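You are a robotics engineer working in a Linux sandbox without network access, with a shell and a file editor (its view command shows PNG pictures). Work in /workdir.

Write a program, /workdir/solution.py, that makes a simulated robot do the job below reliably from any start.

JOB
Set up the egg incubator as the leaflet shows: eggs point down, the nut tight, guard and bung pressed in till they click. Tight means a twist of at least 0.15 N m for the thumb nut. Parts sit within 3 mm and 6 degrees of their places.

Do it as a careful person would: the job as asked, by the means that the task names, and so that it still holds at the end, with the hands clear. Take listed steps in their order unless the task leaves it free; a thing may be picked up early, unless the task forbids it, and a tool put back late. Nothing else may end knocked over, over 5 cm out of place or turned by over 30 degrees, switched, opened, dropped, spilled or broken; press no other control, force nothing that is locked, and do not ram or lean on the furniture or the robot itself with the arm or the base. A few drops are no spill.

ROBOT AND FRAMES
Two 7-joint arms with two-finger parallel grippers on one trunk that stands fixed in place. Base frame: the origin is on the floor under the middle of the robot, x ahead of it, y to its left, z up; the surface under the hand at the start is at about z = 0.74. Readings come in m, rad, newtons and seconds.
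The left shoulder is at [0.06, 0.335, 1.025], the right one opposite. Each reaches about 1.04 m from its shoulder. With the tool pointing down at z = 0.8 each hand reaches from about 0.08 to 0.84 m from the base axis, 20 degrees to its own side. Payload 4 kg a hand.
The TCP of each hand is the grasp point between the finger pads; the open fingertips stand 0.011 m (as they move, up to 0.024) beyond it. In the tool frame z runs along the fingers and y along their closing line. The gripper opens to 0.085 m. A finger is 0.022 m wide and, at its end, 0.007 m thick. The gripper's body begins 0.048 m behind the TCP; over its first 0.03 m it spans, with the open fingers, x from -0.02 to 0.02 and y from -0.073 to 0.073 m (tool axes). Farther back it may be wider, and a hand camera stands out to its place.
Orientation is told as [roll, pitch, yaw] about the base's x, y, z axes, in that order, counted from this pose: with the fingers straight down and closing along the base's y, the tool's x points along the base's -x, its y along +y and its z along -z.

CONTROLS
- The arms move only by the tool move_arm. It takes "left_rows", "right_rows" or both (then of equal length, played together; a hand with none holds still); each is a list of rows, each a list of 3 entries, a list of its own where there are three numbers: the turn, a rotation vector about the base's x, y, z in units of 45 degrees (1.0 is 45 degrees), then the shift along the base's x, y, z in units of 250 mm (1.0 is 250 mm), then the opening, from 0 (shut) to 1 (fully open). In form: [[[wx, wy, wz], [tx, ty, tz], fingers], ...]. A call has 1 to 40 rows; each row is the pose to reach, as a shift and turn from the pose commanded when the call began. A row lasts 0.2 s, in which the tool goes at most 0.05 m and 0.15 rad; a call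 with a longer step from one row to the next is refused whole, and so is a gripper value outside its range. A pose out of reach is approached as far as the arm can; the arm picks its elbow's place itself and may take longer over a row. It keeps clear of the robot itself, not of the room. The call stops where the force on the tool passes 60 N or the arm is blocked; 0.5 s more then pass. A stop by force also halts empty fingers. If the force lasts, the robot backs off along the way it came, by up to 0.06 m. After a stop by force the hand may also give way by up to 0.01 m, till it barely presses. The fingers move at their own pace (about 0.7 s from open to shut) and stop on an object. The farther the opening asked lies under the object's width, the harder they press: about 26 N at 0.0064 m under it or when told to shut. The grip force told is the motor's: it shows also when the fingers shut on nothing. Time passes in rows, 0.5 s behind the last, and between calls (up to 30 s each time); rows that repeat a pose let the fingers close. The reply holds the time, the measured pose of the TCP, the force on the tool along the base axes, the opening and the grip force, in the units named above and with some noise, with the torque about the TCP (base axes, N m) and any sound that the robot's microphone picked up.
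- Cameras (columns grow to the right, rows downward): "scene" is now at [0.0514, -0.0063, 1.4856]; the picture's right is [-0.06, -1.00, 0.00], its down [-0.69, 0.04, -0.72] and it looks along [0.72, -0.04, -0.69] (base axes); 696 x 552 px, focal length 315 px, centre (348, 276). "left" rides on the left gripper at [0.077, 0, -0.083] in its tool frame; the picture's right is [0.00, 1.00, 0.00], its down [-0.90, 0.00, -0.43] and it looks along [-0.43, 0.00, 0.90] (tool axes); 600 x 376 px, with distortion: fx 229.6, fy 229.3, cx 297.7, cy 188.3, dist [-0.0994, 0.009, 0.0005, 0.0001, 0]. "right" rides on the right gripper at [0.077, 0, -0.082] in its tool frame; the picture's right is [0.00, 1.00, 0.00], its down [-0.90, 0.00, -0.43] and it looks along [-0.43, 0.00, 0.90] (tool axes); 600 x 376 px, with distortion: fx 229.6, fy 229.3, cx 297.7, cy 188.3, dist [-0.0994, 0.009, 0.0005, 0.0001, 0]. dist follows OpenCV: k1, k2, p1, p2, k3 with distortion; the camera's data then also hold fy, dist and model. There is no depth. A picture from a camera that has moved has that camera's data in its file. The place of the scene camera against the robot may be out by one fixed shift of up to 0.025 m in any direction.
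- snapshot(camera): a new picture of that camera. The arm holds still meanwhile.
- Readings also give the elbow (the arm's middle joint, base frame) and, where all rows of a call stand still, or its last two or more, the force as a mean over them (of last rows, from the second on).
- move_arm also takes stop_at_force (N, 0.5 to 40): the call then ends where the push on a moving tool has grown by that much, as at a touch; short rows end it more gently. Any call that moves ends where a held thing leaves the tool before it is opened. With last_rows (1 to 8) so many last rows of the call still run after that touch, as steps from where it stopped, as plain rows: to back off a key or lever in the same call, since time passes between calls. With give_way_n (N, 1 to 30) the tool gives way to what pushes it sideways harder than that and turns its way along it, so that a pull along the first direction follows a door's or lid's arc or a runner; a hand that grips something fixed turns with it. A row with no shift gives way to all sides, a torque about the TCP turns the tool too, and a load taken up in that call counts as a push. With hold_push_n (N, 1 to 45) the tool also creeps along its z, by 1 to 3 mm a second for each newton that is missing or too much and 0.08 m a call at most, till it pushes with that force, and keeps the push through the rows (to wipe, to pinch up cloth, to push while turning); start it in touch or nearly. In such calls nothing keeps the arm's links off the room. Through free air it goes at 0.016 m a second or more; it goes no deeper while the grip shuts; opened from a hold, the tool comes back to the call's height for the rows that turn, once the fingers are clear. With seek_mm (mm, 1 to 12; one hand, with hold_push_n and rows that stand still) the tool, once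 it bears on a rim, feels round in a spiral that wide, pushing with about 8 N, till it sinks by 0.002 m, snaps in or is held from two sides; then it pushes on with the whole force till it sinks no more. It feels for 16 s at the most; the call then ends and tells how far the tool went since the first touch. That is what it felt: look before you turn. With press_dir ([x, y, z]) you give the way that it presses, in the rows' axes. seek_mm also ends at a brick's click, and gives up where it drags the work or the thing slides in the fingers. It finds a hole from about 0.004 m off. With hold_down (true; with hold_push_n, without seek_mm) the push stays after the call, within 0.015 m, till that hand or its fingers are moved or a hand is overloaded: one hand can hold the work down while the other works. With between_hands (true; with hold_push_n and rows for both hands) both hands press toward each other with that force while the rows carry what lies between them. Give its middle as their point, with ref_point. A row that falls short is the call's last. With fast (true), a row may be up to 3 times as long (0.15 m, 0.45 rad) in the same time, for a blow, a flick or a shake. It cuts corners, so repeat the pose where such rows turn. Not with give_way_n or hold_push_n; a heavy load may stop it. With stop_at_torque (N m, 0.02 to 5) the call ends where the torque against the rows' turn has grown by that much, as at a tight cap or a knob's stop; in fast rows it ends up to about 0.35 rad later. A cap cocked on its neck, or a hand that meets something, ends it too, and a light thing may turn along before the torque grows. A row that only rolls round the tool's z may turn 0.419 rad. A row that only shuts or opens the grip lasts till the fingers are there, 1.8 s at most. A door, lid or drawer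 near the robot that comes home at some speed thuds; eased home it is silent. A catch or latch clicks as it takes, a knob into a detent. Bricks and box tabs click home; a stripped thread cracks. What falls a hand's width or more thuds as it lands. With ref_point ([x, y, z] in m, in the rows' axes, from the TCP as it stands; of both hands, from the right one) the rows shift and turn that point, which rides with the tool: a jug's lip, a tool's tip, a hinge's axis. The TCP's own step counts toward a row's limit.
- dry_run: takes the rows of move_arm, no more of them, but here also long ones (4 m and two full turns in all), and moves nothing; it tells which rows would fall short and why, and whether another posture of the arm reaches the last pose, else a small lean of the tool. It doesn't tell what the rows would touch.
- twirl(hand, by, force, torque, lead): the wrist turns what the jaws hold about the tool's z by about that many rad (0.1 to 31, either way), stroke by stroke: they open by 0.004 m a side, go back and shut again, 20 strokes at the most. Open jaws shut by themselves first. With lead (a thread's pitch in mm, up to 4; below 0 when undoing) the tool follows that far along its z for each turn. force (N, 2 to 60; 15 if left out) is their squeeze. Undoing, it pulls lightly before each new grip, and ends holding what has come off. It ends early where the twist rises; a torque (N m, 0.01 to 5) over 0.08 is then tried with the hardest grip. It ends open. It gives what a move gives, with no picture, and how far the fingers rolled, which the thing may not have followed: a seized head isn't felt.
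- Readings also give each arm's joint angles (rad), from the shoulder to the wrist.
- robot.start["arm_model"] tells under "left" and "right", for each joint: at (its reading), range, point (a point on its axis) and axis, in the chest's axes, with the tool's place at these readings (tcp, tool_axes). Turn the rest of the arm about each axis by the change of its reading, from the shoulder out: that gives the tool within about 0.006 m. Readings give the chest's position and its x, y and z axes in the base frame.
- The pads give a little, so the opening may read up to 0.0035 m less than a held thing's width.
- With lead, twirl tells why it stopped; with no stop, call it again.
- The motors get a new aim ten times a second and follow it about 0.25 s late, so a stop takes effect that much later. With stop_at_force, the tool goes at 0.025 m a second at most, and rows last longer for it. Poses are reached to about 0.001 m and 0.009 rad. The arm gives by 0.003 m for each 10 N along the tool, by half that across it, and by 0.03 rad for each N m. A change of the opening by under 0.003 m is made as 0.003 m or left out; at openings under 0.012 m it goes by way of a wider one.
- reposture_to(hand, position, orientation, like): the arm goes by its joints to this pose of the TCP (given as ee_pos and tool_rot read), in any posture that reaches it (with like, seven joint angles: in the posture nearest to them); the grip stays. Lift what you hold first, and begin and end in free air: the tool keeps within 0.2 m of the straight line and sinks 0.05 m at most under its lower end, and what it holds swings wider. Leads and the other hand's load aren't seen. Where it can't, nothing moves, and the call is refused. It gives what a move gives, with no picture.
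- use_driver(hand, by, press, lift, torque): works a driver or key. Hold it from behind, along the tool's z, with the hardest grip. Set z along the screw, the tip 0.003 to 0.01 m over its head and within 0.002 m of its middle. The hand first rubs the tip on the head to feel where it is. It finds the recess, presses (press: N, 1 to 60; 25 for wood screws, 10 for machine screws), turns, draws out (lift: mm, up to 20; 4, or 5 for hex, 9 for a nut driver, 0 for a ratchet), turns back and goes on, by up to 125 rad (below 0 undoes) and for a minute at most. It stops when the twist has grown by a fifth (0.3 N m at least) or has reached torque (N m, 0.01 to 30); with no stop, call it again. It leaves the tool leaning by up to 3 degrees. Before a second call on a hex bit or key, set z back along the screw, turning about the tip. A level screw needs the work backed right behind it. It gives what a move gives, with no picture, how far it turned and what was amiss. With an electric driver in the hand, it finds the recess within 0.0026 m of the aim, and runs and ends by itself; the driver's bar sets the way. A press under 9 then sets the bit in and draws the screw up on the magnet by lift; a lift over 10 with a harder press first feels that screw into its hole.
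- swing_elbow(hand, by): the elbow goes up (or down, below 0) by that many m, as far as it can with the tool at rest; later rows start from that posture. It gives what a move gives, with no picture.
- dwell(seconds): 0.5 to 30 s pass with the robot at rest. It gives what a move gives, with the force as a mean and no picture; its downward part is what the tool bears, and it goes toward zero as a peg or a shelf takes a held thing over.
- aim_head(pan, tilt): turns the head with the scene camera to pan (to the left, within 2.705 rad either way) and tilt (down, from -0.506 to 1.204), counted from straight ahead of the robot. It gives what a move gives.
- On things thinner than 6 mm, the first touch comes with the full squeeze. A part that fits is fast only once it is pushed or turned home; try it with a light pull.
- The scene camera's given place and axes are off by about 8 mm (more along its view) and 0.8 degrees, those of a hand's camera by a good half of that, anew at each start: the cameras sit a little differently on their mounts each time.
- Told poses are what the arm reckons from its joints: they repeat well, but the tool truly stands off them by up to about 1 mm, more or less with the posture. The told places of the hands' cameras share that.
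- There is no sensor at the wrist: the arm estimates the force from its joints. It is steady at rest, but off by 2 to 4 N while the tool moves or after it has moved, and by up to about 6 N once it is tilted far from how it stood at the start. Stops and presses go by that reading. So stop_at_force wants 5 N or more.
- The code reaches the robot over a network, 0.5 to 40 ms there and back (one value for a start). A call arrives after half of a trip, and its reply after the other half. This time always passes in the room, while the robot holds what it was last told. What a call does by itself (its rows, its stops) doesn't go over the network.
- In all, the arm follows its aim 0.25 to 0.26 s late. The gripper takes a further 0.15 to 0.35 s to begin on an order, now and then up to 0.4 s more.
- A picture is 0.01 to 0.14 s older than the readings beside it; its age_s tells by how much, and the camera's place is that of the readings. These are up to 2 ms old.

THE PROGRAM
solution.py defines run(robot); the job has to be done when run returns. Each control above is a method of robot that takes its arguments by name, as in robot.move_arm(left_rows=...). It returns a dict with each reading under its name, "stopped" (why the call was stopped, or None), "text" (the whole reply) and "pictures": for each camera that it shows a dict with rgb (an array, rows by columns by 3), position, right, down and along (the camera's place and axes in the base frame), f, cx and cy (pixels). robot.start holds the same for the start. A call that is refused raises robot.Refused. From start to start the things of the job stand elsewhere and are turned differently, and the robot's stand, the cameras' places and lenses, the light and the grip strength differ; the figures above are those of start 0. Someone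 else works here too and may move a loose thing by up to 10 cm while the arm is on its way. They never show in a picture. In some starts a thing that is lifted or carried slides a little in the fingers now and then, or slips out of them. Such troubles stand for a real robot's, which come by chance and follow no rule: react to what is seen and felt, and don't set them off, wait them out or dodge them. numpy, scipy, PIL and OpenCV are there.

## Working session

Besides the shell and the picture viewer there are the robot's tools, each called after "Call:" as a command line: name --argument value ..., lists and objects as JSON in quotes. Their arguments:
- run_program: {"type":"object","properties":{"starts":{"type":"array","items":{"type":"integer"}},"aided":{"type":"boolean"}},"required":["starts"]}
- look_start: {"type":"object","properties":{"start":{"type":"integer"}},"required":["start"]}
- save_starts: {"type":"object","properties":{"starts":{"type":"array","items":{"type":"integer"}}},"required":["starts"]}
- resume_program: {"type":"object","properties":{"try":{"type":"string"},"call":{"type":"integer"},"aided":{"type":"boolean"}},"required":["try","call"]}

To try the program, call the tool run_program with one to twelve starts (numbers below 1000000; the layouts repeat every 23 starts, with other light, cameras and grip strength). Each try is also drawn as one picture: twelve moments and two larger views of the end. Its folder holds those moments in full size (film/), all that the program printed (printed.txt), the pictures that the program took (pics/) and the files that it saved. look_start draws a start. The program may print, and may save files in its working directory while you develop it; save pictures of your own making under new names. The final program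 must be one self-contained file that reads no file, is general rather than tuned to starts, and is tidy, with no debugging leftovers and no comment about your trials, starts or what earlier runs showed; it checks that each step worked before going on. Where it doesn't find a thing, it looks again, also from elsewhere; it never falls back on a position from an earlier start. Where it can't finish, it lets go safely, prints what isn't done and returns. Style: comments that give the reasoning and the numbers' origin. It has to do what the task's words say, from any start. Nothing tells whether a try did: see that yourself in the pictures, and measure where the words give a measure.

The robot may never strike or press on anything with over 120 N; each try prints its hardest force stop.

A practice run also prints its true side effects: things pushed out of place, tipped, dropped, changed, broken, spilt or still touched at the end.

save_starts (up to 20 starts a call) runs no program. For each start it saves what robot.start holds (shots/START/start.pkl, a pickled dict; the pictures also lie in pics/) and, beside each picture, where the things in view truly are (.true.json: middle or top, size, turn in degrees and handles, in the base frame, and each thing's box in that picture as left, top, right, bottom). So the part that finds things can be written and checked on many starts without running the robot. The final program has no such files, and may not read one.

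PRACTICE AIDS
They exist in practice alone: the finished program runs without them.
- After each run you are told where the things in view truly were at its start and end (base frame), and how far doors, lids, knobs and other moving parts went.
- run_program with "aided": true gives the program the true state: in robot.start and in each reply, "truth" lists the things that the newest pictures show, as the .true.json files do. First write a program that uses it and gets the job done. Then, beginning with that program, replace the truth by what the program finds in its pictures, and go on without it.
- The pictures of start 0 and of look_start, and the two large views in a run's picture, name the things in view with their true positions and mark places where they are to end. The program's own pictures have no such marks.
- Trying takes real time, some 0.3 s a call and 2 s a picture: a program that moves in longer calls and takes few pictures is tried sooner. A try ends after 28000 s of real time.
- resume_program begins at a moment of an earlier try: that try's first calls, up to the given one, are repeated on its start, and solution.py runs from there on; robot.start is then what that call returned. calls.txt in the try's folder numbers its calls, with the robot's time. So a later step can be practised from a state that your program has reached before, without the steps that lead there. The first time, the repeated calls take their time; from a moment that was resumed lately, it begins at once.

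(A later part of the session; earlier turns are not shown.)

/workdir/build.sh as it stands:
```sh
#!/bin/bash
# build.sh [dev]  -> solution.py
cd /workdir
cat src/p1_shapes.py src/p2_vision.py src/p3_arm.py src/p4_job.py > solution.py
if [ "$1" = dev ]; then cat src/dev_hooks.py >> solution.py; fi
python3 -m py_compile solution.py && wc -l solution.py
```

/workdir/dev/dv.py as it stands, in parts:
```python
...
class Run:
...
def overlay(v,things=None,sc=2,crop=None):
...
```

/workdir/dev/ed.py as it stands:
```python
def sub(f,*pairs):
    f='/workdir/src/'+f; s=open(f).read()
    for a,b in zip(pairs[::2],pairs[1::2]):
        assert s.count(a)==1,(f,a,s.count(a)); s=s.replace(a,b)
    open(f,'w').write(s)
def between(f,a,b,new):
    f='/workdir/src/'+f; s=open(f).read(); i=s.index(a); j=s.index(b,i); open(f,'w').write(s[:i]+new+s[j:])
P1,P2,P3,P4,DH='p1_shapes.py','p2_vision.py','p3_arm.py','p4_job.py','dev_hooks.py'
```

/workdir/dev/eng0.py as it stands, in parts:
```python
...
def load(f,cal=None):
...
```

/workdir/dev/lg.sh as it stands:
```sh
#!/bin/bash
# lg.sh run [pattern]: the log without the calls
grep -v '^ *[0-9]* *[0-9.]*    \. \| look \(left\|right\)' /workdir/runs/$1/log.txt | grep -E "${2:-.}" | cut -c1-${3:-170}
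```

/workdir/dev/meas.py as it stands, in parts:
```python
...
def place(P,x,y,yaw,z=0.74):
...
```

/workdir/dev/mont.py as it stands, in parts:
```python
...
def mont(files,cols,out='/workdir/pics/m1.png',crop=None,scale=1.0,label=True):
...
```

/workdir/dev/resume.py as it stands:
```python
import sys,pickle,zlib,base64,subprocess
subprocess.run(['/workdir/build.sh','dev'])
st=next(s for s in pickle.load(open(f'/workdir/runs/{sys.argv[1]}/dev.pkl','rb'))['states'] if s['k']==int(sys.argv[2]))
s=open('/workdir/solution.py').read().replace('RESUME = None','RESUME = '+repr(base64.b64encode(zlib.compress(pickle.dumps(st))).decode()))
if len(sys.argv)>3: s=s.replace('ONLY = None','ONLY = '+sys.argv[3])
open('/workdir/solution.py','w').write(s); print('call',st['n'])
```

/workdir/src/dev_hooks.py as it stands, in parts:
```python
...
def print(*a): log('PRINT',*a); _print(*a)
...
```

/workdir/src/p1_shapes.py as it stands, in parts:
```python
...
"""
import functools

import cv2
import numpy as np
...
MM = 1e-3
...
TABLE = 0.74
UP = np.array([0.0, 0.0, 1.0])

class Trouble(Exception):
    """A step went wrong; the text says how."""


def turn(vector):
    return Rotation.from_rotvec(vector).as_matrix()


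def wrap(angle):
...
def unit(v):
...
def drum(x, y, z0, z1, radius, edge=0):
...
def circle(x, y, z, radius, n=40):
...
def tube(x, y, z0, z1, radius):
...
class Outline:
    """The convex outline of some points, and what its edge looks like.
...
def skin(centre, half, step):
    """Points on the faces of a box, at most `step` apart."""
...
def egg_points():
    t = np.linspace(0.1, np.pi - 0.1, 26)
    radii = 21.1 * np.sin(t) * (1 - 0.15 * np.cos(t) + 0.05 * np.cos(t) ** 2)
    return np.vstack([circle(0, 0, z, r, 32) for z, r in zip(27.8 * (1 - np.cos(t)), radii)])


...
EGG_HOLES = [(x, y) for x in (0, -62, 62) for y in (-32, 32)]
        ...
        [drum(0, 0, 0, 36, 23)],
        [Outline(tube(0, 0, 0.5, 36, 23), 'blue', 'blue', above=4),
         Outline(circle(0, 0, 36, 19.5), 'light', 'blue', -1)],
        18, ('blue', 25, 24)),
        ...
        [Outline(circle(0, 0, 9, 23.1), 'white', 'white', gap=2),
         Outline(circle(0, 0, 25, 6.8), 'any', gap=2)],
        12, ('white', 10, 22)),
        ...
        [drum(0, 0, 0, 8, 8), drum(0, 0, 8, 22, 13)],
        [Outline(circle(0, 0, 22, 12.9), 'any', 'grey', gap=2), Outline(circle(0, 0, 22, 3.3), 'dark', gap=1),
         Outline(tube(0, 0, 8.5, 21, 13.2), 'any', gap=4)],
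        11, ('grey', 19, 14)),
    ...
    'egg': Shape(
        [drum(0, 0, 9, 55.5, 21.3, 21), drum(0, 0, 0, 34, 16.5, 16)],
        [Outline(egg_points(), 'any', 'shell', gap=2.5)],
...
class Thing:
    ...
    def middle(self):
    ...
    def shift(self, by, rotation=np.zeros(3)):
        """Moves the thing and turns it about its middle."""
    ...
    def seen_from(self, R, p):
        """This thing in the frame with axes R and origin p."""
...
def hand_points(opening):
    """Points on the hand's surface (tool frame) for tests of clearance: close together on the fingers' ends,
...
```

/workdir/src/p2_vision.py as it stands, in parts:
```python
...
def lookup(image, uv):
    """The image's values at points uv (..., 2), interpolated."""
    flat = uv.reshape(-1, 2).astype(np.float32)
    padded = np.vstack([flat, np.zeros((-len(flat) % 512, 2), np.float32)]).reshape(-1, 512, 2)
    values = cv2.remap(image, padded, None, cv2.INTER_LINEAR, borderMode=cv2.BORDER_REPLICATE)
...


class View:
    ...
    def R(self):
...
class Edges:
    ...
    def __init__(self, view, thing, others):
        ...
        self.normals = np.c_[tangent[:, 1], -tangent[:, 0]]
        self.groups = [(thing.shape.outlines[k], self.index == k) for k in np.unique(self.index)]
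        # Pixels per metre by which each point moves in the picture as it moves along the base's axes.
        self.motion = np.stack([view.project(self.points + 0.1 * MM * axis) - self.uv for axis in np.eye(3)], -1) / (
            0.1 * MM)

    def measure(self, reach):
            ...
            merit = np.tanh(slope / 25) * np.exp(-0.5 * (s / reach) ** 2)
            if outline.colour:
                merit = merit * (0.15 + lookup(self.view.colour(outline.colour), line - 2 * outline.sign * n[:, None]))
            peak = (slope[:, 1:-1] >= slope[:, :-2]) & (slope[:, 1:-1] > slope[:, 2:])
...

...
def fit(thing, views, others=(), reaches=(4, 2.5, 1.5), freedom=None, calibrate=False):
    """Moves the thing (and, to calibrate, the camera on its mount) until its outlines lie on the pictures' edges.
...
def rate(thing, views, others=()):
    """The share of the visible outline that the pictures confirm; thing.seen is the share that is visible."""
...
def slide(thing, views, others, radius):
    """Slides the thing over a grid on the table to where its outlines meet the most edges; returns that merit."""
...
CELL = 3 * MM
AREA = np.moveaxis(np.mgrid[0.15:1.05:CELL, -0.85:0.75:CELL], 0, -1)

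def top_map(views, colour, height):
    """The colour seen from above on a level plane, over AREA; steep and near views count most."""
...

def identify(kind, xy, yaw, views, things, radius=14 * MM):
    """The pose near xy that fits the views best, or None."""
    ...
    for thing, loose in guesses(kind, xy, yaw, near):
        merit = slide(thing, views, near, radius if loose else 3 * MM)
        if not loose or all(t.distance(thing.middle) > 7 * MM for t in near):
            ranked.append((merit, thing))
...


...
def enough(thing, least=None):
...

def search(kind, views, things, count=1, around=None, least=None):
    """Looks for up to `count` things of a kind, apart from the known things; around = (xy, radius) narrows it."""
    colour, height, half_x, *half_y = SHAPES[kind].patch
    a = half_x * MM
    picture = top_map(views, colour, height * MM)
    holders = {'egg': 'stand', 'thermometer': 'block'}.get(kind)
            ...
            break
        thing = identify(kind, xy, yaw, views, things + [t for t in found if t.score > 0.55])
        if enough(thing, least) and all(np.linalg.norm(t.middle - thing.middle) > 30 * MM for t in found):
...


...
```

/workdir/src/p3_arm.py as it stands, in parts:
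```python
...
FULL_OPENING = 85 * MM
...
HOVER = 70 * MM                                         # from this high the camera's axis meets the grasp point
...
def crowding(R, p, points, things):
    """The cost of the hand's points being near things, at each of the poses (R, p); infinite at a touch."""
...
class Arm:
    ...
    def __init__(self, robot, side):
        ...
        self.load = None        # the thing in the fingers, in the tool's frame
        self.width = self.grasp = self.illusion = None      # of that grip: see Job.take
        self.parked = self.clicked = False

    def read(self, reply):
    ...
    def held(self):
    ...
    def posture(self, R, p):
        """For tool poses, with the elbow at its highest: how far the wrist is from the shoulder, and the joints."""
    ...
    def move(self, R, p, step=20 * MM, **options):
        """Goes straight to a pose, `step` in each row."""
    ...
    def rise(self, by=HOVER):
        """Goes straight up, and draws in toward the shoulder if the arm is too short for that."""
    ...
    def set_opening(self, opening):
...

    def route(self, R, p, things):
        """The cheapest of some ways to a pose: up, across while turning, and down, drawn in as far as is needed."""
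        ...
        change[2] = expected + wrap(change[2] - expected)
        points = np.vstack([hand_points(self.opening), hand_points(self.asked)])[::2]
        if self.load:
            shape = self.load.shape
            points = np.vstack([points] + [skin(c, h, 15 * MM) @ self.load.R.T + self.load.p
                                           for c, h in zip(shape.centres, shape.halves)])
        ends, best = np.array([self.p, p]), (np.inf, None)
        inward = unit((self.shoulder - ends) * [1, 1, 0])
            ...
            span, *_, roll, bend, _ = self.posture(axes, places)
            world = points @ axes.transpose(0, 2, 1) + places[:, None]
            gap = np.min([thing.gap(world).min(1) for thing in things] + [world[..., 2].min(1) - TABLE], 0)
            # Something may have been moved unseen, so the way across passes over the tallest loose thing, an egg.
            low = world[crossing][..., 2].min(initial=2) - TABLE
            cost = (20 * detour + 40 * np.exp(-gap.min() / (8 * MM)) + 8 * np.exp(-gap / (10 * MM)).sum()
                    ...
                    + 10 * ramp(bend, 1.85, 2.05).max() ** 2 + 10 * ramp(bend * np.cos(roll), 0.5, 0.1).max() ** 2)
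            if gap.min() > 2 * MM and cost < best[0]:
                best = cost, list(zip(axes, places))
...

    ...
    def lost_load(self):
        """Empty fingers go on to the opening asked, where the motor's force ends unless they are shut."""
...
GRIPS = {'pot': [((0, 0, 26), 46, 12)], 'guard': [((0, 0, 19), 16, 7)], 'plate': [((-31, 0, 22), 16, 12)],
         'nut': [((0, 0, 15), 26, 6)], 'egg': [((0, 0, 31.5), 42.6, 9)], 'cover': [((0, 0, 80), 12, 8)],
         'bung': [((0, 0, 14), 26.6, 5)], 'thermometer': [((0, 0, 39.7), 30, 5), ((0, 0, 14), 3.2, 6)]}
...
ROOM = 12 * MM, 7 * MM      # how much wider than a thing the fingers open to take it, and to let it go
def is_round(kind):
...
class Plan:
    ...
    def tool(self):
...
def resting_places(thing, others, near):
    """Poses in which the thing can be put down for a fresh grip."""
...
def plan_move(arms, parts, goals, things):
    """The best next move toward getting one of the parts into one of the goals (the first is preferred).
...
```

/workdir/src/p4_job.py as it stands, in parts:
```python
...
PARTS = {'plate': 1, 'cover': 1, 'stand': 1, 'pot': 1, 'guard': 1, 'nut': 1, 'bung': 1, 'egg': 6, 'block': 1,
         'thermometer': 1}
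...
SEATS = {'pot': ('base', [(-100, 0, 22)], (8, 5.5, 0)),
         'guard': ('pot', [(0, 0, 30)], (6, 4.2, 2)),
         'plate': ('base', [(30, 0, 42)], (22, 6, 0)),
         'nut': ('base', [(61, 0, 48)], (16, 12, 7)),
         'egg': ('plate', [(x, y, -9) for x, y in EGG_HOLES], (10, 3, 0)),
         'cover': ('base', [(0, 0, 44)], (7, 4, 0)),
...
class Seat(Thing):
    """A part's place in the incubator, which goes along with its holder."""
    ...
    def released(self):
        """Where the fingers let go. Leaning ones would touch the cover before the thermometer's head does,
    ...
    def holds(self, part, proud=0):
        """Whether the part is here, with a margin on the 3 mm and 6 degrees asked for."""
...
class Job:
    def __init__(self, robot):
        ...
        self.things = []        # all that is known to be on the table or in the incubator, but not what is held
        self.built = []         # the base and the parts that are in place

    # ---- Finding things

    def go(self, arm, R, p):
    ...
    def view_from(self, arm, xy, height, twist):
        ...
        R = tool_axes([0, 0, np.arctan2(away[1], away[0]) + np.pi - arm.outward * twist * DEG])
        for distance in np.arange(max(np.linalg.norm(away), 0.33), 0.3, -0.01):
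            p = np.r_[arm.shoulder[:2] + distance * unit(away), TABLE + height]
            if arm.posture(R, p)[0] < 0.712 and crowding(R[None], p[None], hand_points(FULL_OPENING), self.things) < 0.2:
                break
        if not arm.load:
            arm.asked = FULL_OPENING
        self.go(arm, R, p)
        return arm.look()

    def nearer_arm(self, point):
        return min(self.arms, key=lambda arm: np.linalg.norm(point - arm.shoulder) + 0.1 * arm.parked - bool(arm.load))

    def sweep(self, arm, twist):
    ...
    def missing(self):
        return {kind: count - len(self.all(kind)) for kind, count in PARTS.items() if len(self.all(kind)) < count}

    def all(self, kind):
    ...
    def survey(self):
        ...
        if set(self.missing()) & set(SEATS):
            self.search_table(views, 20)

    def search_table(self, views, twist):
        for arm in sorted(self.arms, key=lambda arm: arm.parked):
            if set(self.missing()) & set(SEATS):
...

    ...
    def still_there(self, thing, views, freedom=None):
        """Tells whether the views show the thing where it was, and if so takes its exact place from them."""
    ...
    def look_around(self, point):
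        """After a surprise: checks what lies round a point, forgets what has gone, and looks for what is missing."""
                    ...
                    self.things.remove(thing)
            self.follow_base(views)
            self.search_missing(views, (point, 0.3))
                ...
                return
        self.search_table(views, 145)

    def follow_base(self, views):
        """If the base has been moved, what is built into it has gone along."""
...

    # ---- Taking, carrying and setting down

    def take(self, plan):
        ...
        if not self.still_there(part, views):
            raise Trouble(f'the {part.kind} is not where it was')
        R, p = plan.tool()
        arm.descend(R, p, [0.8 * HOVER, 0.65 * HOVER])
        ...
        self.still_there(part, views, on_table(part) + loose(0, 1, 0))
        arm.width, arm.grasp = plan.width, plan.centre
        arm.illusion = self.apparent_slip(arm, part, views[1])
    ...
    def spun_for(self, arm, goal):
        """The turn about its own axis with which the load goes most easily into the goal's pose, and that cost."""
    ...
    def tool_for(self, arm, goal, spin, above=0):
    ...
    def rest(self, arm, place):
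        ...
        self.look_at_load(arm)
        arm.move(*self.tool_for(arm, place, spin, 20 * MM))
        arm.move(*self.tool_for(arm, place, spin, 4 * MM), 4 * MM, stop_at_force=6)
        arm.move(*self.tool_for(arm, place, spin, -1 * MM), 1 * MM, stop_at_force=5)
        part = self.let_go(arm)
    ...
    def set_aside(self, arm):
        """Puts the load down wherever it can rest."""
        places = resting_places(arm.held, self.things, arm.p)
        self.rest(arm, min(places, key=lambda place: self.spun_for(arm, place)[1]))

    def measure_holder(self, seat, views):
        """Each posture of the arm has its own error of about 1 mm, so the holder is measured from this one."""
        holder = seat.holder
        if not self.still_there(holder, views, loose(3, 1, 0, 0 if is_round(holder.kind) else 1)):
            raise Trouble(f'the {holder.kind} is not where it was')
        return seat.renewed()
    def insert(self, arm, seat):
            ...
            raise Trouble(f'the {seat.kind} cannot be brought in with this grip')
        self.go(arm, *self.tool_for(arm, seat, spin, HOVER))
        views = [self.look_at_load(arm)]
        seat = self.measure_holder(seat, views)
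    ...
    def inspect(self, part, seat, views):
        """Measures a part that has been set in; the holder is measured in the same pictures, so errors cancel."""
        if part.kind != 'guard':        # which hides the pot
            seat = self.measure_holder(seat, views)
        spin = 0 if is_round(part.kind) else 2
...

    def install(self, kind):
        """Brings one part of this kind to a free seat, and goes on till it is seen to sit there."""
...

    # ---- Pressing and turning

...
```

```bash
cd /workdir && cat > /tmp/e2.py <<'E'
exec(open('/workdir/dev/ed.py').read())
sub(P1,"""[Outline(circle(0, 0, 22, 12.9), 'any', 'grey', gap=2), Outline(circle(0, 0, 22, 3.3), 'dark', gap=1),
         Outline(tube(0, 0, 8.5, 21, 13.2), 'any', gap=4)],""","""[Outline(circle(0, 0, 22.2, 13.1), 'any', 'grey', gap=2), Outline(circle(0, 0, 22.2, 3.4), 'dark', gap=1),
         Outline(tube(0, 0, 8.8, 22, 13.3), 'any', gap=3)],""",
"circle(0, 0, 25, 6.8)","circle(0, 0, 25, 6.6)",
"""[Outline(tube(0, 0, 0.5, 36, 23), 'blue', 'blue', above=4),
         Outline(circle(0, 0, 36, 19.5)""","""[Outline(tube(0, 0, 0.5, 36.5, 22.8), 'blue', 'blue', above=4),
         Outline(circle(0, 0, 36.3, 19.5)""",
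"(1 - 0.15 * np.cos(t) + 0.05 * np.cos(t) ** 2)","(1 - 0.14 * np.cos(t) + 0.04 * np.cos(t) ** 2)",
"zip(27.8 * (1","zip(28.8 * (1",
"[drum(0, 0, 9, 55.5, 21.3, 21), drum(0, 0, 0, 34, 16.5, 16)]","[drum(0, 0, 9.5, 57.5, 21.3, 21), drum(0, 0, 0, 34, 16.3, 16)]",
'''class Trouble(Exception):
    """A step went wrong; the text says how."""
''','''class Trouble(Exception):
    """A step went wrong; the text says how."""


class Moved(Trouble):
    """A thing isn't where it was last seen."""
''')
sub(P2,"""        self.groups = [(thing.shape.outlines[k], self.index == k) for k in np.unique(self.index)]
""","""        self.groups = [(thing.shape.outlines[k], self.index == k) for k in np.unique(self.index)]
        # Through the cover edges stay sharp, but colours fade.
        self.coloured = view.held is None or view.held.kind != 'cover'
""",
"""            if outline.colour:
                merit = merit""","""            if outline.colour and self.coloured:
                merit = merit""",
"""            if outline.colour:
                beside""","""            if outline.colour and self.coloured:
                beside""",
"def identify(kind, xy, yaw, views, things, radius=14 * MM):","def identify(kind, xy, yaw, views, things, lift):",
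"""        merit = slide(thing, views, near, radius if loose else 3 * MM)
""","""        thing.shift(lift * UP)
        merit = slide(thing, views, near, (14 if loose else 3) * MM)
""",
'''count=1, around=None, least=None):
    """Looks for up to `count` things of a kind, apart from the known things; around = (xy, radius) narrows it."""''',
'''count=1, around=None, least=None, lift=0):
    """Looks for up to `count` things of a kind, `lift` above the table and apart from the known things.

    around = (xy, radius) narrows the search.
    """''',
"top_map(views, colour, height * MM)","top_map(views, colour, height * MM + lift)",
"things + [t for t in found if t.score > 0.55])","things + [t for t in found if t.score > 0.55], lift)",
"AREA = np.moveaxis(np.mgrid[0.15:","AREA = np.moveaxis(np.mgrid[0.18:",
"""    flat = uv.reshape(-1, 2).astype(np.float32)
    padded = np.vstack([flat, np.zeros((-len(flat) % 512, 2), np.float32)]).reshape(-1, 512, 2)""",
"""    flat = uv.reshape(-1, 2).astype(np.float32)
    padded = np.vstack([flat, np.zeros((512 - len(flat) % 512, 2), np.float32)]).reshape(-1, 512, 2)""")
sub(P3,"'egg': [((0, 0, 31.5), 42.6, 9)]","'egg': [((0, 0, 32.5), 42.6, 9)]",
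"""        points = np.vstack([hand_points(self.opening), hand_points(self.asked)])[::2]
        if self.load:
            shape = self.load.shape
            points = np.vstack([points] + [skin(c, h, 15 * MM) @ self.load.R.T + self.load.p
                                           for c, h in zip(shape.centres, shape.halves)])
        ends, best""","""        points = self.points()

        def clearance(axes, places):
            world = points @ axes.transpose(0, 2, 1) + places[:, None]
            height = world[..., 2].min(1) - TABLE
            return np.min([thing.gap(world).min(1) for thing in things] + [height], 0), height

        # A hand that is close to something already may leave, but not come closer.
        least = min(2 * MM, clearance(self.R[None], self.p[None])[0][0] - 0.5 * MM)
        ends, best""",
"""            world = points @ axes.transpose(0, 2, 1) + places[:, None]
            gap = np.min([thing.gap(world).min(1) for thing in things] + [world[..., 2].min(1) - TABLE], 0)
""","""            gap, height = clearance(axes, places)
""",
"low = world[crossing][..., 2].min(initial=2) - TABLE","low = height[crossing].min(initial=1)",
"if gap.min() > 2 * MM and","if gap.min() > least and",
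"""    def route(self""",'''    def points(self):
        """Points on the hand and on its load, in the tool's frame."""
        points = [hand_points(self.opening)[::2], hand_points(self.asked)[1::2]]
        if self.load:
            shape = self.load.shape
            points += [skin(c, h, 15 * MM) @ self.load.R.T + self.load.p for c, h in zip(shape.centres, shape.halves)]
        return np.vstack(points)

    def route(self''',
"self.width = self.grasp = self.illusion = None      # of that grip","self.width = self.grasp = self.illusion = self.origin = None      # of that grip")
sub(P4,"[(x, y, -9) for x, y in EGG_HOLES], (10, 3, 0)","[(x, y, -11.5) for x, y in EGG_HOLES], (10, 3, 0)",
"""        for distance in np.arange(max(np.linalg.norm(away), 0.33), 0.3, -0.01):
            p = np.r_[arm.shoulder[:2] + distance * unit(away), TABLE + height]
            if arm.posture(R, p)[0] < 0.712 and crowding(R[None], p[None], hand_points(FULL_OPENING), self.things) < 0.2:
                break
        if not arm.load:
            arm.asked = FULL_OPENING
""","""        if not arm.load:
            arm.asked = FULL_OPENING
        points = arm.points()
        for distance in np.arange(max(np.linalg.norm(away), 0.33), 0.3, -0.01):
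            p = np.r_[arm.shoulder[:2] + distance * unit(away), TABLE + height]
            if arm.posture(R, p)[0] < 0.712 and crowding(R[None], p[None], points, self.things) < 0.2:
                break
""",
"raise Trouble(f'the {part.kind} is not where it was')\n        R, p = plan.tool()","raise Moved(f'the {part.kind} is not where it was')\n        R, p = plan.tool()",
"raise Trouble(f'the {holder.kind} is not where it was')","raise Moved(f'the {holder.kind} is not where it was')",
"arm.width, arm.grasp = plan.width, plan.centre","arm.width, arm.grasp, arm.origin = plan.width, plan.centre, part",
"""        arm.move(*self.tool_for(arm, place, spin, 20 * MM))
        arm.move(*self.tool_for(arm, place, spin, 4 * MM), 4 * MM, stop_at_force=6)
""","""        if not arm.move(*self.tool_for(arm, place, spin, 6 * MM), 4 * MM, stop_at_force=7) \\
                and arm.held.p[2] > place.p[2] + 10 * MM:
            raise Trouble(f'something is in the way of putting the {place.kind} down')
""",
"""        places = resting_places(arm.held, self.things, arm.p)
        self.rest(arm, min(places, key=lambda place: self.spun_for(arm, place)[1]))
""","""        places = resting_places(arm.held, self.things, arm.p)
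        if all(thing.distance(arm.origin.middle) > 15 * MM for thing in self.things if thing.kind != 'stand'):
            places.append(arm.origin)
        self.rest(arm, min(places, key=lambda place: self.spun_for(arm, place)[1] - 5 * (place is arm.origin)))
""",
"""        if part.kind != 'guard':        # which hides the pot
""","""        if part.kind not in ('guard', 'cover'):     # which hide their holders
""")
between(P4,"    def follow_base","    # ---- Taking",'''    def follow_incubator(self, views):
        """If the incubator has been moved, all that is built into it has gone along."""
        outer = next((part for part in self.built if part.kind == 'cover'), self.built[0])
        rate(outer, views, self.things)
        if outer.seen < 0.1 or self.still_there(outer, views):
            return
        for found in search(outer.kind, views, [], around=(outer.p, 0.12), least=0.1, lift=outer.p[2] - TABLE):
            # What tells its ends apart may be hidden by now, but it has been slid, not turned end for end.
            found.shift(np.zeros(3), UP * np.pi * (abs(wrap(found.yaw - outer.yaw)) > np.pi / 2))
            local = {part: part.seen_from(outer.R, outer.p) for part in self.built}
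            fit(found, views, [local[part].moved(found.R, found.p) for part in self.built if part is not outer])
            for part in self.built if enough(found) else []:
                moved = local[part].moved(found.R, found.p)
                part.R, part.p = moved.R, moved.p

''')
sub(P4,"self.follow_base(views)","self.follow_incubator(views)")
between(P4,"    def install(","    # ---- Pressing",'''    def free_seats(self, kind):
        holder, places, _ = SEATS[kind]
        holder = next(thing for thing in self.built if thing.kind == holder)
        # The middle holes of the plate come first, while there is room for the fingers beside them.
        seats = [Seat(kind, holder, place, 3 * (place[0] != 0 and kind == 'egg')) for place in places]
        return [seat for seat in seats if not any(t.kind == kind and t.distance(seat.middle) < 0 for t in self.built)]

    def bring(self, kind):
        """Makes one move toward a seat; returns the part and its seat if that move ended there."""
        arm = next((arm for arm in self.arms if arm.load), None)
        if arm:
            return self.insert(arm, min(self.free_seats(kind), key=lambda seat: self.spun_for(arm, seat.released())[1]))
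        parts = [part for part in self.all(kind) if part not in self.built]
        if not parts:
            self.search_table([])
            raise Trouble(f'the {kind} was not found')
        plan = plan_move(self.arms, parts, self.free_seats(kind), self.things)
        self.busy, self.spot = plan.arm, plan.thing.middle
        self.take(plan)
        if isinstance(plan.goal, Seat):
            return self.insert(plan.arm, plan.goal)
        self.rest(plan.arm, plan.goal)

    def install(self, kind):
        """Brings one part of this kind to a free seat, and goes on till it is seen to sit there."""
        trouble = None
        for _ in range(10):
            try:
                if trouble:
                    self.recover(trouble)
                    trouble = None
                part, seat = self.bring(kind) or (None, None)
                if part and not enough(part):
                    self.things.remove(part)
                    raise Trouble(f'the {kind} is not to be seen in its place')
                if part and seat.holds(part, seat.proud):
                    part.R = seat.R if is_round(kind) else turn(UP * part.yaw)
                    self.built.append(part)
                    return part, seat
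            except Trouble as new:
                print(f'Setback: {new}.')
                trouble = new
        raise trouble or Trouble(f'the {kind} does not sit right')

    def recover(self, trouble):
        """Frees the hand, and takes stock of what lies round the place where things went wrong."""
        arm = self.busy
        if arm.load:
            self.spot = arm.held.middle
            if arm.lost_load() or arm.opening > arm.width + 3.5 * MM:
                arm.load = None
                arm.set_opening(max(arm.opening, arm.width) + ROOM[1])
        arm.rise(np.clip(TABLE + 0.16 - arm.p[2], 0, HOVER))
        # If only its seat has moved the load is kept, unless it is the cover, which spoils the view.
        if arm.load and (arm.load.kind == 'cover' or not isinstance(trouble, Moved)):
            self.set_aside(arm)
        self.look_around(self.spot)

''')
sub(P4,"""        self.built = []         # the base and the parts that are in place
""","""        self.built = []         # the base and the parts that are in place
        self.busy, self.spot = self.arms[0], None       # which arm worked last, and where
        self.twists = itertools.cycle((20, 145, -60, 90))       # each new search looks from another side
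""",
"self.search_table(views, 20)","self.search_table(views)",
"""    def search_table(self, views, twist):
""","""    def search_table(self, views):
        twist = next(self.twists)
""",
"self.search_table(views, 145)","self.search_table(views)",
"""            self.search_table([])
            raise Trouble(f'the {kind} was not found')
""","""            self.search_table([])
            if not any(part not in self.built for part in self.all(kind)):
                raise Trouble(f'the {kind} was not found')
            return None
""",
"""        self.look_around(self.spot)
""","""        if self.spot is not None:
            self.look_around(self.spot)
""",
"""        self.go(arm, *self.tool_for(arm, seat, spin, HOVER))
""","""        self.spot = seat.middle
        self.go(arm, *self.tool_for(arm, seat, spin, HOVER))
""",
"""        return {kind: count - len(self.all(kind)) for kind, count in PARTS.items() if len(self.all(kind)) < count}
""","""        known = [thing.kind for thing in self.things + [arm.load for arm in self.arms if arm.load]]
        return {kind: count - known.count(kind) for kind, count in PARTS.items() if known.count(kind) < count}
""")
sub(P1,"import functools\n","import functools\nimport itertools\n")
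E
python3 /tmp/e2.py && python3 dev/resume.py 011_start0 11
```

```text
1751 solution.py
call 262
```

```bash
cd /workdir && python3 - <<'E'
exec(open('/workdir/dev/ed.py').read())
sub(P4,"""        if all(thing.distance(arm.origin.middle) > 15 * MM for thing in self.things if thing.kind != 'stand'):
""","""        if all(thing.distance(np.r_[arm.origin.middle[:2], TABLE]) > 20 * MM for thing in self.things):
""")
E
python3 dev/resume.py 011_start0 11
```

```text
1751 solution.py
call 262
```

Call:
resume_program --try "011_start0" --call 262 --aided true

```text
start 0: the program ran to its end; ended at 726 s after 122 calls; force stops 0; side effects: none; picture: runs/012_start0/film.png
truly, at the start (base frame, m): incubator base middle [0.599, 0.043, 0.772], turned -93.0 degrees; water pot middle [0.422, -0.021, 0.758], turned 25.0 degrees; egg plate middle [0.542, -0.242, 0.757], turned -89.0 degrees; hatching egg middle [0.701, -0.398, 0.768], turned -89.0 degrees; hatching egg middle [0.821, -0.303, 0.768], turned 86.0 degrees; hatching egg middle [0.801, -0.389, 0.768], turned 161.0 degrees; hatching egg middle [0.74, -0.462, 0.768], turned -101.0 degrees; hatching egg middle [0.438, -0.183, 0.768], turned -172.0 degrees; hatching egg middle [0.571, -0.445, 0.768], turned 156.0 degrees; incubator cover middle [0.698, 0.398, 0.784], turned 168.0 degrees; thermometer middle [0.517, -0.535, 0.755], turned -11.0 degrees; pot guard middle [0.448, -0.101, 0.752], turned 0.0 degrees; thumb nut middle [0.74, -0.105, 0.751], turned -82.0 degrees; filler bung middle [0.666, 0.259, 0.75], turned -178.0 degrees; egg stand middle [0.71, -0.275, 0.755], turned -90.0 degrees; thermometer block middle [0.64, -0.425, 0.755], turned -90.0 degrees
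truly, at the end (base frame, m): incubator base middle [0.599, 0.043, 0.772], turned -93.0 degrees; water pot middle [0.605, 0.143, 0.78], turned 52.0 degrees; egg plate middle [0.597, 0.014, 0.799], turned -93.0 degrees; hatching egg middle [0.632, 0.074, 0.798], turned 72.0 degrees; hatching egg middle [0.563, -0.047, 0.798], turned 129.0 degrees; hatching egg middle [0.626, -0.05, 0.798], turned 115.0 degrees; hatching egg middle [0.568, 0.077, 0.798], turned 30.0 degrees; hatching egg middle [0.629, 0.012, 0.798], turned -85.0 degrees; hatching egg middle [0.566, 0.015, 0.798], turned -104.0 degrees; incubator cover middle [0.599, 0.042, 0.826], turned -93.0 degrees; thermometer middle [0.594, -0.053, 0.839], turned -153.0 degrees; pot guard middle [0.605, 0.143, 0.804], turned 26.0 degrees; thumb nut middle [0.596, -0.018, 0.799], turned -61.0 degrees; filler bung middle [0.605, 0.142, 0.854], turned -61.0 degrees; thermometer block middle [0.64, -0.425, 0.755], turned -90.0 degrees
done sim 718 cpu 6 real 574
```

```bash
cd /workdir; dev/lg.sh 012_start0 . 200; grep "stop_at_force': [234]" runs/012_start0/log.txt | cut -c1-250
```

```text
 262    0.0 STEP 11 the cover cpu 0 real 431
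 262    0.0 PLAN cover (698.3,397.5,740.0) left cost 0.3 pitch 0 w 12 room 12 Seat (600.1,43.5,784.5) t0 0.0s
 265  562.0 refit [265] cover:0.66(698.4,397.3,740.0) t0.0 err(0.4,-0.7,0.0) T0 dy-0.5 moved (0.1,-0.2,0.0)
 269  566.6 refit [269] cover:0.52(699.0,397.5,740.0) t0.0 err(1.0,-0.5,0.0) T0 dy-0.5 moved (0.6,0.3,0.0)
 269  566.6 refit [265, 269] cover:0.59(698.7,397.5,739.7) t0.0 err(0.7,-0.5,-0.3) T0 dy-0.6 moved (0.3,0.2,-0.3)
 273  574.6 load cover:0.00(599.9,42.8,854.3) t0.3 err(0.0,0.0,-0.7) T0 dy-0.2 px 0.34 slip (-0.1,0.2,0.3) (0.1,-0.1,0.1) illus (0.3,-0.0,-0.1) (-0.2,-0.0,-0.1) 
 273  574.6 refit [273] base:0.82(598.4,43.0,740.0) t0.0 err(-0.6,0.0,0.0) T0 dy0.1 moved (-1.8,-0.5,-0.5)
 275  576.1 load cover:0.00(598.8,43.7,805.7) t0.4 err(0.5,0.5,-0.3) T1 dy0.5 px 0.36 slip (-0.2,0.2,0.3) (0.1,-0.1,0.2) illus (0.3,-0.0,-0.1) (-0.2,-0.0,-0.1) 
 275  576.1 refit [273, 275] base:0.62(598.3,43.5,738.6) t0.0 err(-0.7,0.5,-1.4) T0 dy0.1 moved (-0.1,0.5,-1.4)
 279  581.2 lower cover True before (-0.6,-0.1,9.9) (0.2,-0.1,-0.0) after (0.2,0.2,-0.8) F (-1.2,0.9,2.4) 
 283  585.2 inspect cover:0.65(598.2,44.0,782.1) t0.3 err(-0.0,1.2,0.1) T0 dy0.1 off seat (-0.3,0.7,-0.6) dyaw -0.0
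 283  585.2 STEP 12 the bung cpu 2 real 466
 283  585.2 PLAN bung (667.0,257.5,740.0) left cost 1.7 pitch 0 w 27 room 12 Seat (603.3,143.9,844.1) t0 0.3s
 285  588.1 refit [285] bung:0.81(666.0,259.0,740.0) t0.0 err(-0.0,0.0,0.0) T0 moved (-1.0,1.5,0.0)
 289  592.7 refit [289] bung:0.72(665.8,259.2,740.0) t0.0 err(-0.2,0.2,0.0) T0 moved (-0.2,0.2,0.0)
 289  592.7 refit [285, 289] bung:0.87(665.9,258.3,738.5) t0.0 err(-0.1,-0.7,-1.5) T0 moved (-0.1,-0.7,-1.5)
 295  603.8 load bung:0.00(602.6,143.5,913.4) t0.2 err(-0.4,-0.5,-1.6) T0 px 0.55 slip (0.2,0.1,0.6) (0.0,0.3,0.0) illus (-0.2,-0.0,0.4) (0.0,-0.2,-0.0) 
 295  603.8 refit [295] cover:0.83(598.3,43.3,781.4) t0.0 err(0.3,0.3,-0.6) T0 dy0.1 moved (0.0,-0.8,-0.7)
 297  605.2 load bung:0.00(603.8,142.7,863.6) t0.2 err(-0.3,0.7,-1.4) T0 px 0.42 slip (0.1,-0.2,0.7) (0.0,0.2,-0.0) illus (-0.2,-0.0,0.4) (0.0,-0.2,-0.0) 
 297  605.2 refit [295, 297] cover:0.77(598.3,43.2,781.9) t0.0 err(0.3,0.2,-0.1) T0 dy0.1 moved (0.1,-0.1,0.6)
 301  610.1 lower bung False before (0.2,-0.4,9.2) (-0.4,-0.2,0.0) after (0.1,0.1,4.5) F (-1.4,1.5,1.5) stop
 303  611.0 load bung:0.00(603.4,143.5,863.1) t0.2 err(-0.6,0.5,-0.9) T0 px 0.39 slip (0.2,-0.2,0.8) (0.0,0.1,-0.0) illus (-0.2,-0.0,0.4) (0.0,-0.2,-0.0) 
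 303  611.0 refit [295, 297, 303] cover:0.75(598.3,43.2,782.1) t0.0 err(0.3,0.2,0.1) T0 dy0.1 moved (0.0,0.0,0.1)
 307  615.7 lower bung False before (-0.1,0.3,8.8) (0.1,-0.2,0.0) after (0.0,0.1,4.3) F (-1.7,1.1,1.4) stop
 312  621.2 lower bung True before (0.4,0.3,8.3) (0.0,-0.2,0.0) after (0.5,-0.1,4.2) F (-1.4,1.7,2.1) stop
 316  624.0 refit [314, 316] cover:0.65(599.7,42.8,782.1) t0.0 err(0.7,-0.2,0.1) T0 dy-0.2 moved (1.3,-0.4,0.1)
 316  624.0 inspect bung:0.67(605.5,144.4,849.2) t0.2 err(0.5,1.4,-2.8) T2 off seat (0.2,1.8,5.1) dyaw 0.4
 316  624.0 PLAN bung (605.5,144.4,849.2) left cost 2.3 pitch 0 w 27 room 12 Seat (605.3,142.7,844.1) t0 0.4s
 318  626.7 refit [318] bung:0.70(604.2,143.8,849.2) t0.2 err(-0.7,0.8,-2.8) T2 moved (-1.3,-0.7,0.0)
 322  631.3 refit [322] bung:0.78(604.1,144.1,849.2) t0.2 err(-0.9,1.1,-2.8) T2 moved (-0.2,0.3,0.0)
 322  631.3 refit [318, 322] bung:0.77(604.3,143.9,849.6) t0.2 err(-0.6,0.9,-2.4) T2 moved (0.1,0.1,0.4)
 326  637.2 load bung:0.00(604.7,142.9,913.8) t0.2 err(0.8,0.9,-2.2) T2 px 0.25 slip (0.1,-0.2,0.0) (0.0,-0.5,-0.0) illus (0.0,-0.0,-0.1) (-0.0,0.1,0.0) 
 326  637.2 refit [326] cover:0.81(599.1,42.6,781.6) t0.0 err(0.1,-0.4,-0.4) T0 dy-0.3 moved (-0.5,-0.3,-0.5)
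 328  638.6 load bung:0.00(605.3,142.4,863.4) t0.3 err(0.3,1.4,-2.6) T2 px 0.19 slip (0.1,-0.1,-0.0) (0.0,-0.5,-0.0) illus (0.0,-0.0,-0.1) (-0.0,0.1,0.0) 
 328  638.6 refit [326, 328] cover:0.73(599.1,42.7,781.9) t0.0 err(0.1,-0.3,-0.1) T0 dy-0.3 moved (-0.0,0.1,0.3)
 332  643.3 lower bung False before (-0.6,0.4,9.8) (-0.5,-0.3,-0.3) after (-0.1,0.5,4.2) F (-1.3,2.3,3.2) stop
 334  644.2 load bung:0.00(604.6,141.7,863.3) t0.5 err(0.7,0.7,-1.7) T2 px 0.21 slip (0.1,-0.1,-0.1) (0.0,-0.5,-0.0) illus (0.0,-0.0,-0.1) (-0.0,0.1,0.0) 
 334  644.2 refit [326, 328, 334] cover:0.71(599.1,42.5,782.1) t0.0 err(0.1,0.5,0.1) T0 dy-0.3 moved (0.1,-0.2,0.1)
 338  648.5 lower bung False before (0.3,-0.2,9.5) (-0.3,-0.0,0.1) after (-0.0,0.4,5.4) F (-0.8,2.2,0.3) stop
 343  653.6 lower bung False before (-0.1,-0.7,8.5) (0.2,-0.2,-0.4) after (-0.5,0.3,5.4) F (-1.1,0.3,0.2) stop
 348  659.1 lower bung True before (0.0,-0.1,8.6) (0.2,0.3,0.1) after (-0.2,-0.3,3.7) F (-1.6,0.7,2.4) stop
 352  661.9 refit [350, 352] cover:0.67(599.8,42.0,782.0) t0.0 err(-0.2,-0.0,0.0) T0 dy-0.2 moved (0.6,-0.5,-0.0)
 352  661.9 inspect bung:0.68(605.8,143.8,848.5) t0.2 err(0.7,1.8,-3.5) T1 off seat (0.4,1.9,4.5) dyaw -0.1
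 354  666.8 refit [354] bung:0.77(603.3,142.0,848.5) t0.0 err(-1.7,0.0,-3.5) T1 moved (-2.5,-1.8,0.0)
 360  679.5 STEP 13 the thermometer cpu 5 real 546
 360  679.5 PLAN thermometer (520.9,-513.1,755.0) right cost 7.4 pitch -38 w 30 room 12 Seat (594.5,-52.9,817.0) t0 0.3s
 363  688.7 refit [363] thermometer:0.81(521.7,-513.3,755.0) t90.0 err(-0.0,-1.3,0.0) T90 moved (0.1,-0.1,0.0)
 367  693.3 refit [367] thermometer:0.84(521.9,-513.7,755.0) t90.0 err(0.3,-1.8,0.0) T90 moved (0.5,-0.5,0.0)
 367  693.3 refit [363, 367] thermometer:0.82(521.9,-513.5,754.5) t90.0 err(0.3,-1.5,-0.5) T90 moved (0.5,-0.2,-0.5)
 372  704.5 load thermometer:0.00(593.7,-53.1,887.7) t0.2 err(0.8,-0.2,1.2) T0 px 0.14 slip (-0.2,0.2,-0.0) (-0.1,-0.3,0.0) illus (0.1,0.0,-0.3) (0.0,0.4,0.0) 
 372  704.5 refit [372] cover:0.51(600.0,42.2,780.5) t0.0 err(-0.0,0.2,-1.5) T0 dy-0.8 moved (0.2,0.2,-1.6)
 374  705.8 load thermometer:0.00(593.7,-52.4,862.3) t0.2 err(0.7,0.7,0.8) T0 px 0.11 slip (-0.1,0.2,-0.0) (-0.0,-0.5,0.0) illus (0.1,0.0,-0.3) (0.0,0.4,0.0) 
 374  705.8 refit [372, 374] cover:0.48(600.1,42.2,780.7) t0.0 err(0.1,0.2,-1.3) T0 dy-0.8 moved (0.1,0.0,0.2)
 378  715.1 lower thermometer True before (-0.0,-0.6,35.9) (0.4,-0.1,-0.1) after (0.4,-0.4,6.7) F (-0.9,-1.3,1.1) 
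 382  718.0 refit [380, 382] cover:0.51(599.7,42.6,781.5) t0.0 err(0.7,0.6,-0.5) T0 dy-0.8 moved (-0.4,0.4,0.8)
 382  718.0 inspect thermometer:0.70(593.8,-52.9,816.9) t0.2 err(-0.1,0.1,1.4) T0 off seat (0.6,-0.6,0.4) dyaw -0.0
 382  718.0 PRINT done sim 718 cpu 6 real 574
 358  676.3    . move_ l 27 {'stop_at_force': 28} (603.3,142.3,887.1) (0.2,0.2,-150.0) F (-8.4,4.0,25.7) op 0.0 16.5 q    ['heard: snap']
```

View /workdir/runs/012_start0/film.png

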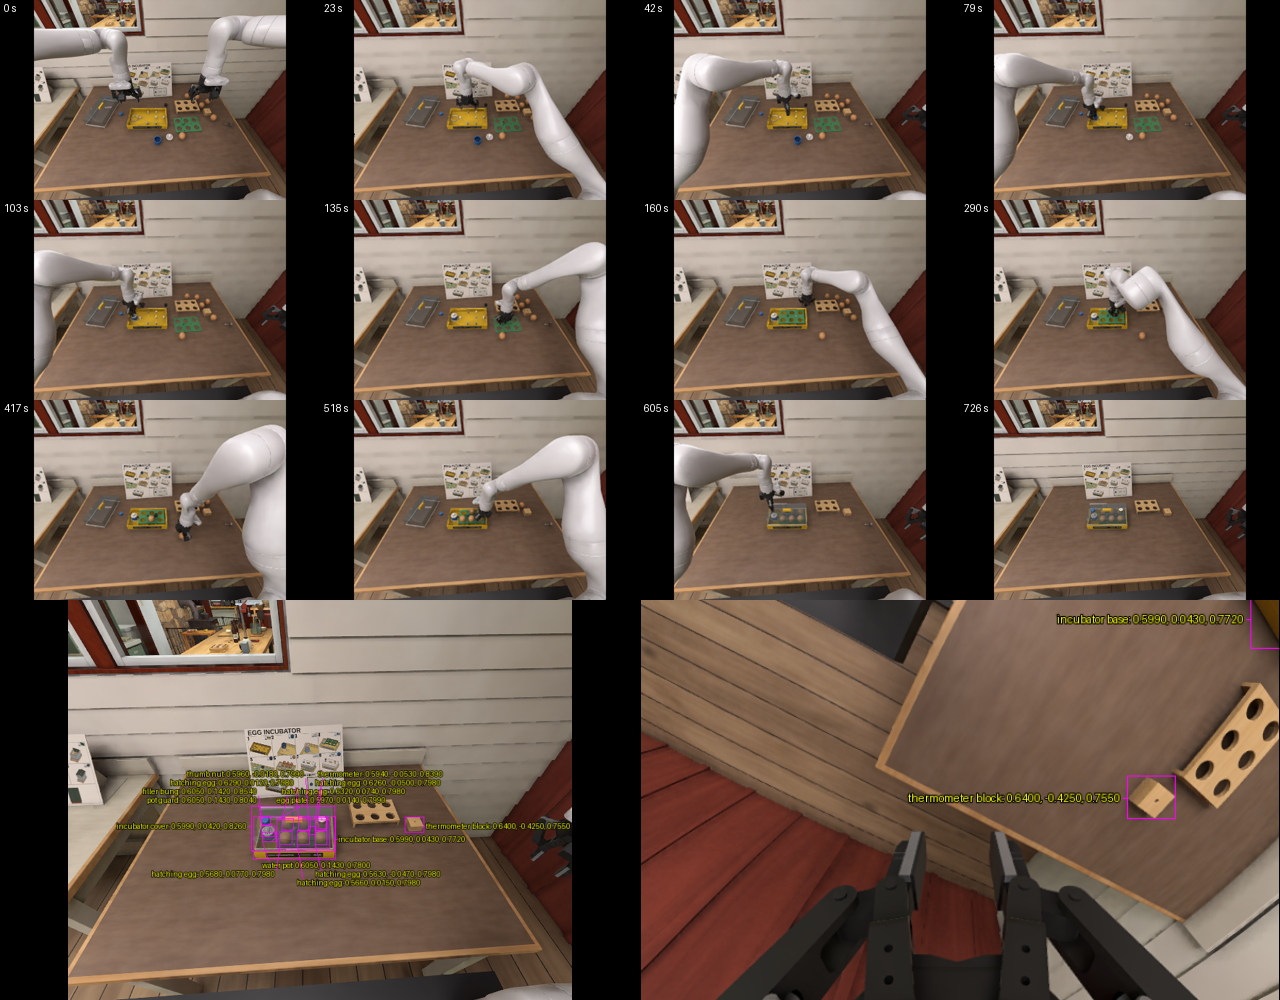

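```bash
cd /workdir && cat > dev/v2.py <<'E'
exec(open('/workdir/dev/dv.py').read().split("if __name__")[0])
r=Run('012_start0'); ims=[]
for n,c in ((289,(220,190,380,310)),(295,(220,150,380,270)),(297,(220,170,380,290)),(314,(220,190,380,310)),(316,(220,130,380,250)),(354,(220,130,380,250))):
    ims.append(overlay(r(n),[] if n in(297,314,316) else None,3.2,c))
mont(ims,3)
for n in (295,297,314,316,318,350,352,354,363,372,382):
    print(n,[(x['name'][-4:],x['centre'],x['tilt'],x['foot_top_z']) for x in r.meta[n]['truth'] if x['name'] in('filler bung','incubator cover')])
E
python3 dev/v2.py; sed -n '/^ 30[01] \|^ 35[5-9]/p' runs/012_start0/log.txt | cut -c1-170
```

```text
295 [('over', [0.598, 0.043, 0.826], 0, [0.782, 0.87]), ('bung', [0.603, 0.144, 0.925], 0, [0.915, 0.935])]
297 [('over', [0.598, 0.043, 0.826], 0, [0.782, 0.87]), ('bung', [0.604, 0.142, 0.875], 0, [0.865, 0.885])]
314 [('over', [0.599, 0.043, 0.826], 0, [0.782, 0.87]), ('bung', [0.605, 0.143, 0.862], 2, [0.851, 0.872])]
316 [('over', [0.599, 0.043, 0.826], 0, [0.782, 0.87]), ('bung', [0.605, 0.143, 0.862], 2, [0.851, 0.872])]
318 [('over', [0.599, 0.043, 0.826], 0, [0.782, 0.87]), ('bung', [0.605, 0.143, 0.862], 2, [0.851, 0.872])]
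350 [('over', [0.6, 0.042, 0.826], 0, [0.782, 0.87]), ('bung', [0.605, 0.142, 0.862], 1, [0.851, 0.872])]
352 [('over', [0.6, 0.042, 0.826], 0, [0.782, 0.87]), ('bung', [0.605, 0.142, 0.862], 1, [0.851, 0.872])]
354 [('over', [0.6, 0.042, 0.826], 0, [0.782, 0.87]), ('bung', [0.605, 0.142, 0.862], 1, [0.851, 0.872])]
363 [('over', [0.6, 0.042, 0.826], 0, [0.782, 0.87]), ('bung', [0.605, 0.142, 0.854], 0, [0.844, 0.864])]
372 [('over', [0.6, 0.042, 0.826], 0, [0.782, 0.87]), ('bung', [0.605, 0.142, 0.854], 0, [0.844, 0.864])]
382 [('over', [0.599, 0.042, 0.826], 0, [0.782, 0.87]), ('bung', [0.605, 0.142, 0.854], 0, [0.844, 0.864])]
 300  608.1    . move_ l 2  (603.5,142.8,888.4) (-0.1,0.3,101.8) F (-1.5,1.6,0.1) op 26.8 25.5 q    
 301  610.1    . move_ l 7 {'stop_at_force': 7} (603.4,143.3,883.7) (0.3,-0.3,101.8) F (-1.4,1.5,1.5) op 26.8 24.9 q   stopped in row 7 (left hand): the force on the tool
 301  610.1 lower bung False before (0.2,-0.4,9.2) (-0.4,-0.2,0.0) after (0.1,0.1,4.5) F (-1.4,1.5,1.5) stop
 355  667.9    . move_ l 1  (605.7,143.1,963.2) (0.1,0.1,-150.1) F (-0.6,0.4,-0.1) op 0.0 19.8 q    
 356  669.5    . move_ l 5  (603.6,142.2,901.7) (-0.1,-0.1,-150.0) F (0.1,0.2,-0.2) op 0.0 19.7 q    
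 357  670.4    . move_ l 2  (602.9,142.3,896.8) (-0.1,-0.1,-150.0) F (-0.6,0.1,-0.3) op 0.0 18.6 q    
 358  676.3    . move_ l 27 {'stop_at_force': 28} (603.3,142.3,887.1) (0.2,0.2,-150.0) F (-8.4,4.0,25.7) op 0.0 16.5 q    ['heard: snap']
 359  677.8    . move_ l 5  (603.4,142.2,887.3) (-0.1,0.0,-150.0) F (-0.5,1.5,3.0) op 0.0 16.0 q    
```

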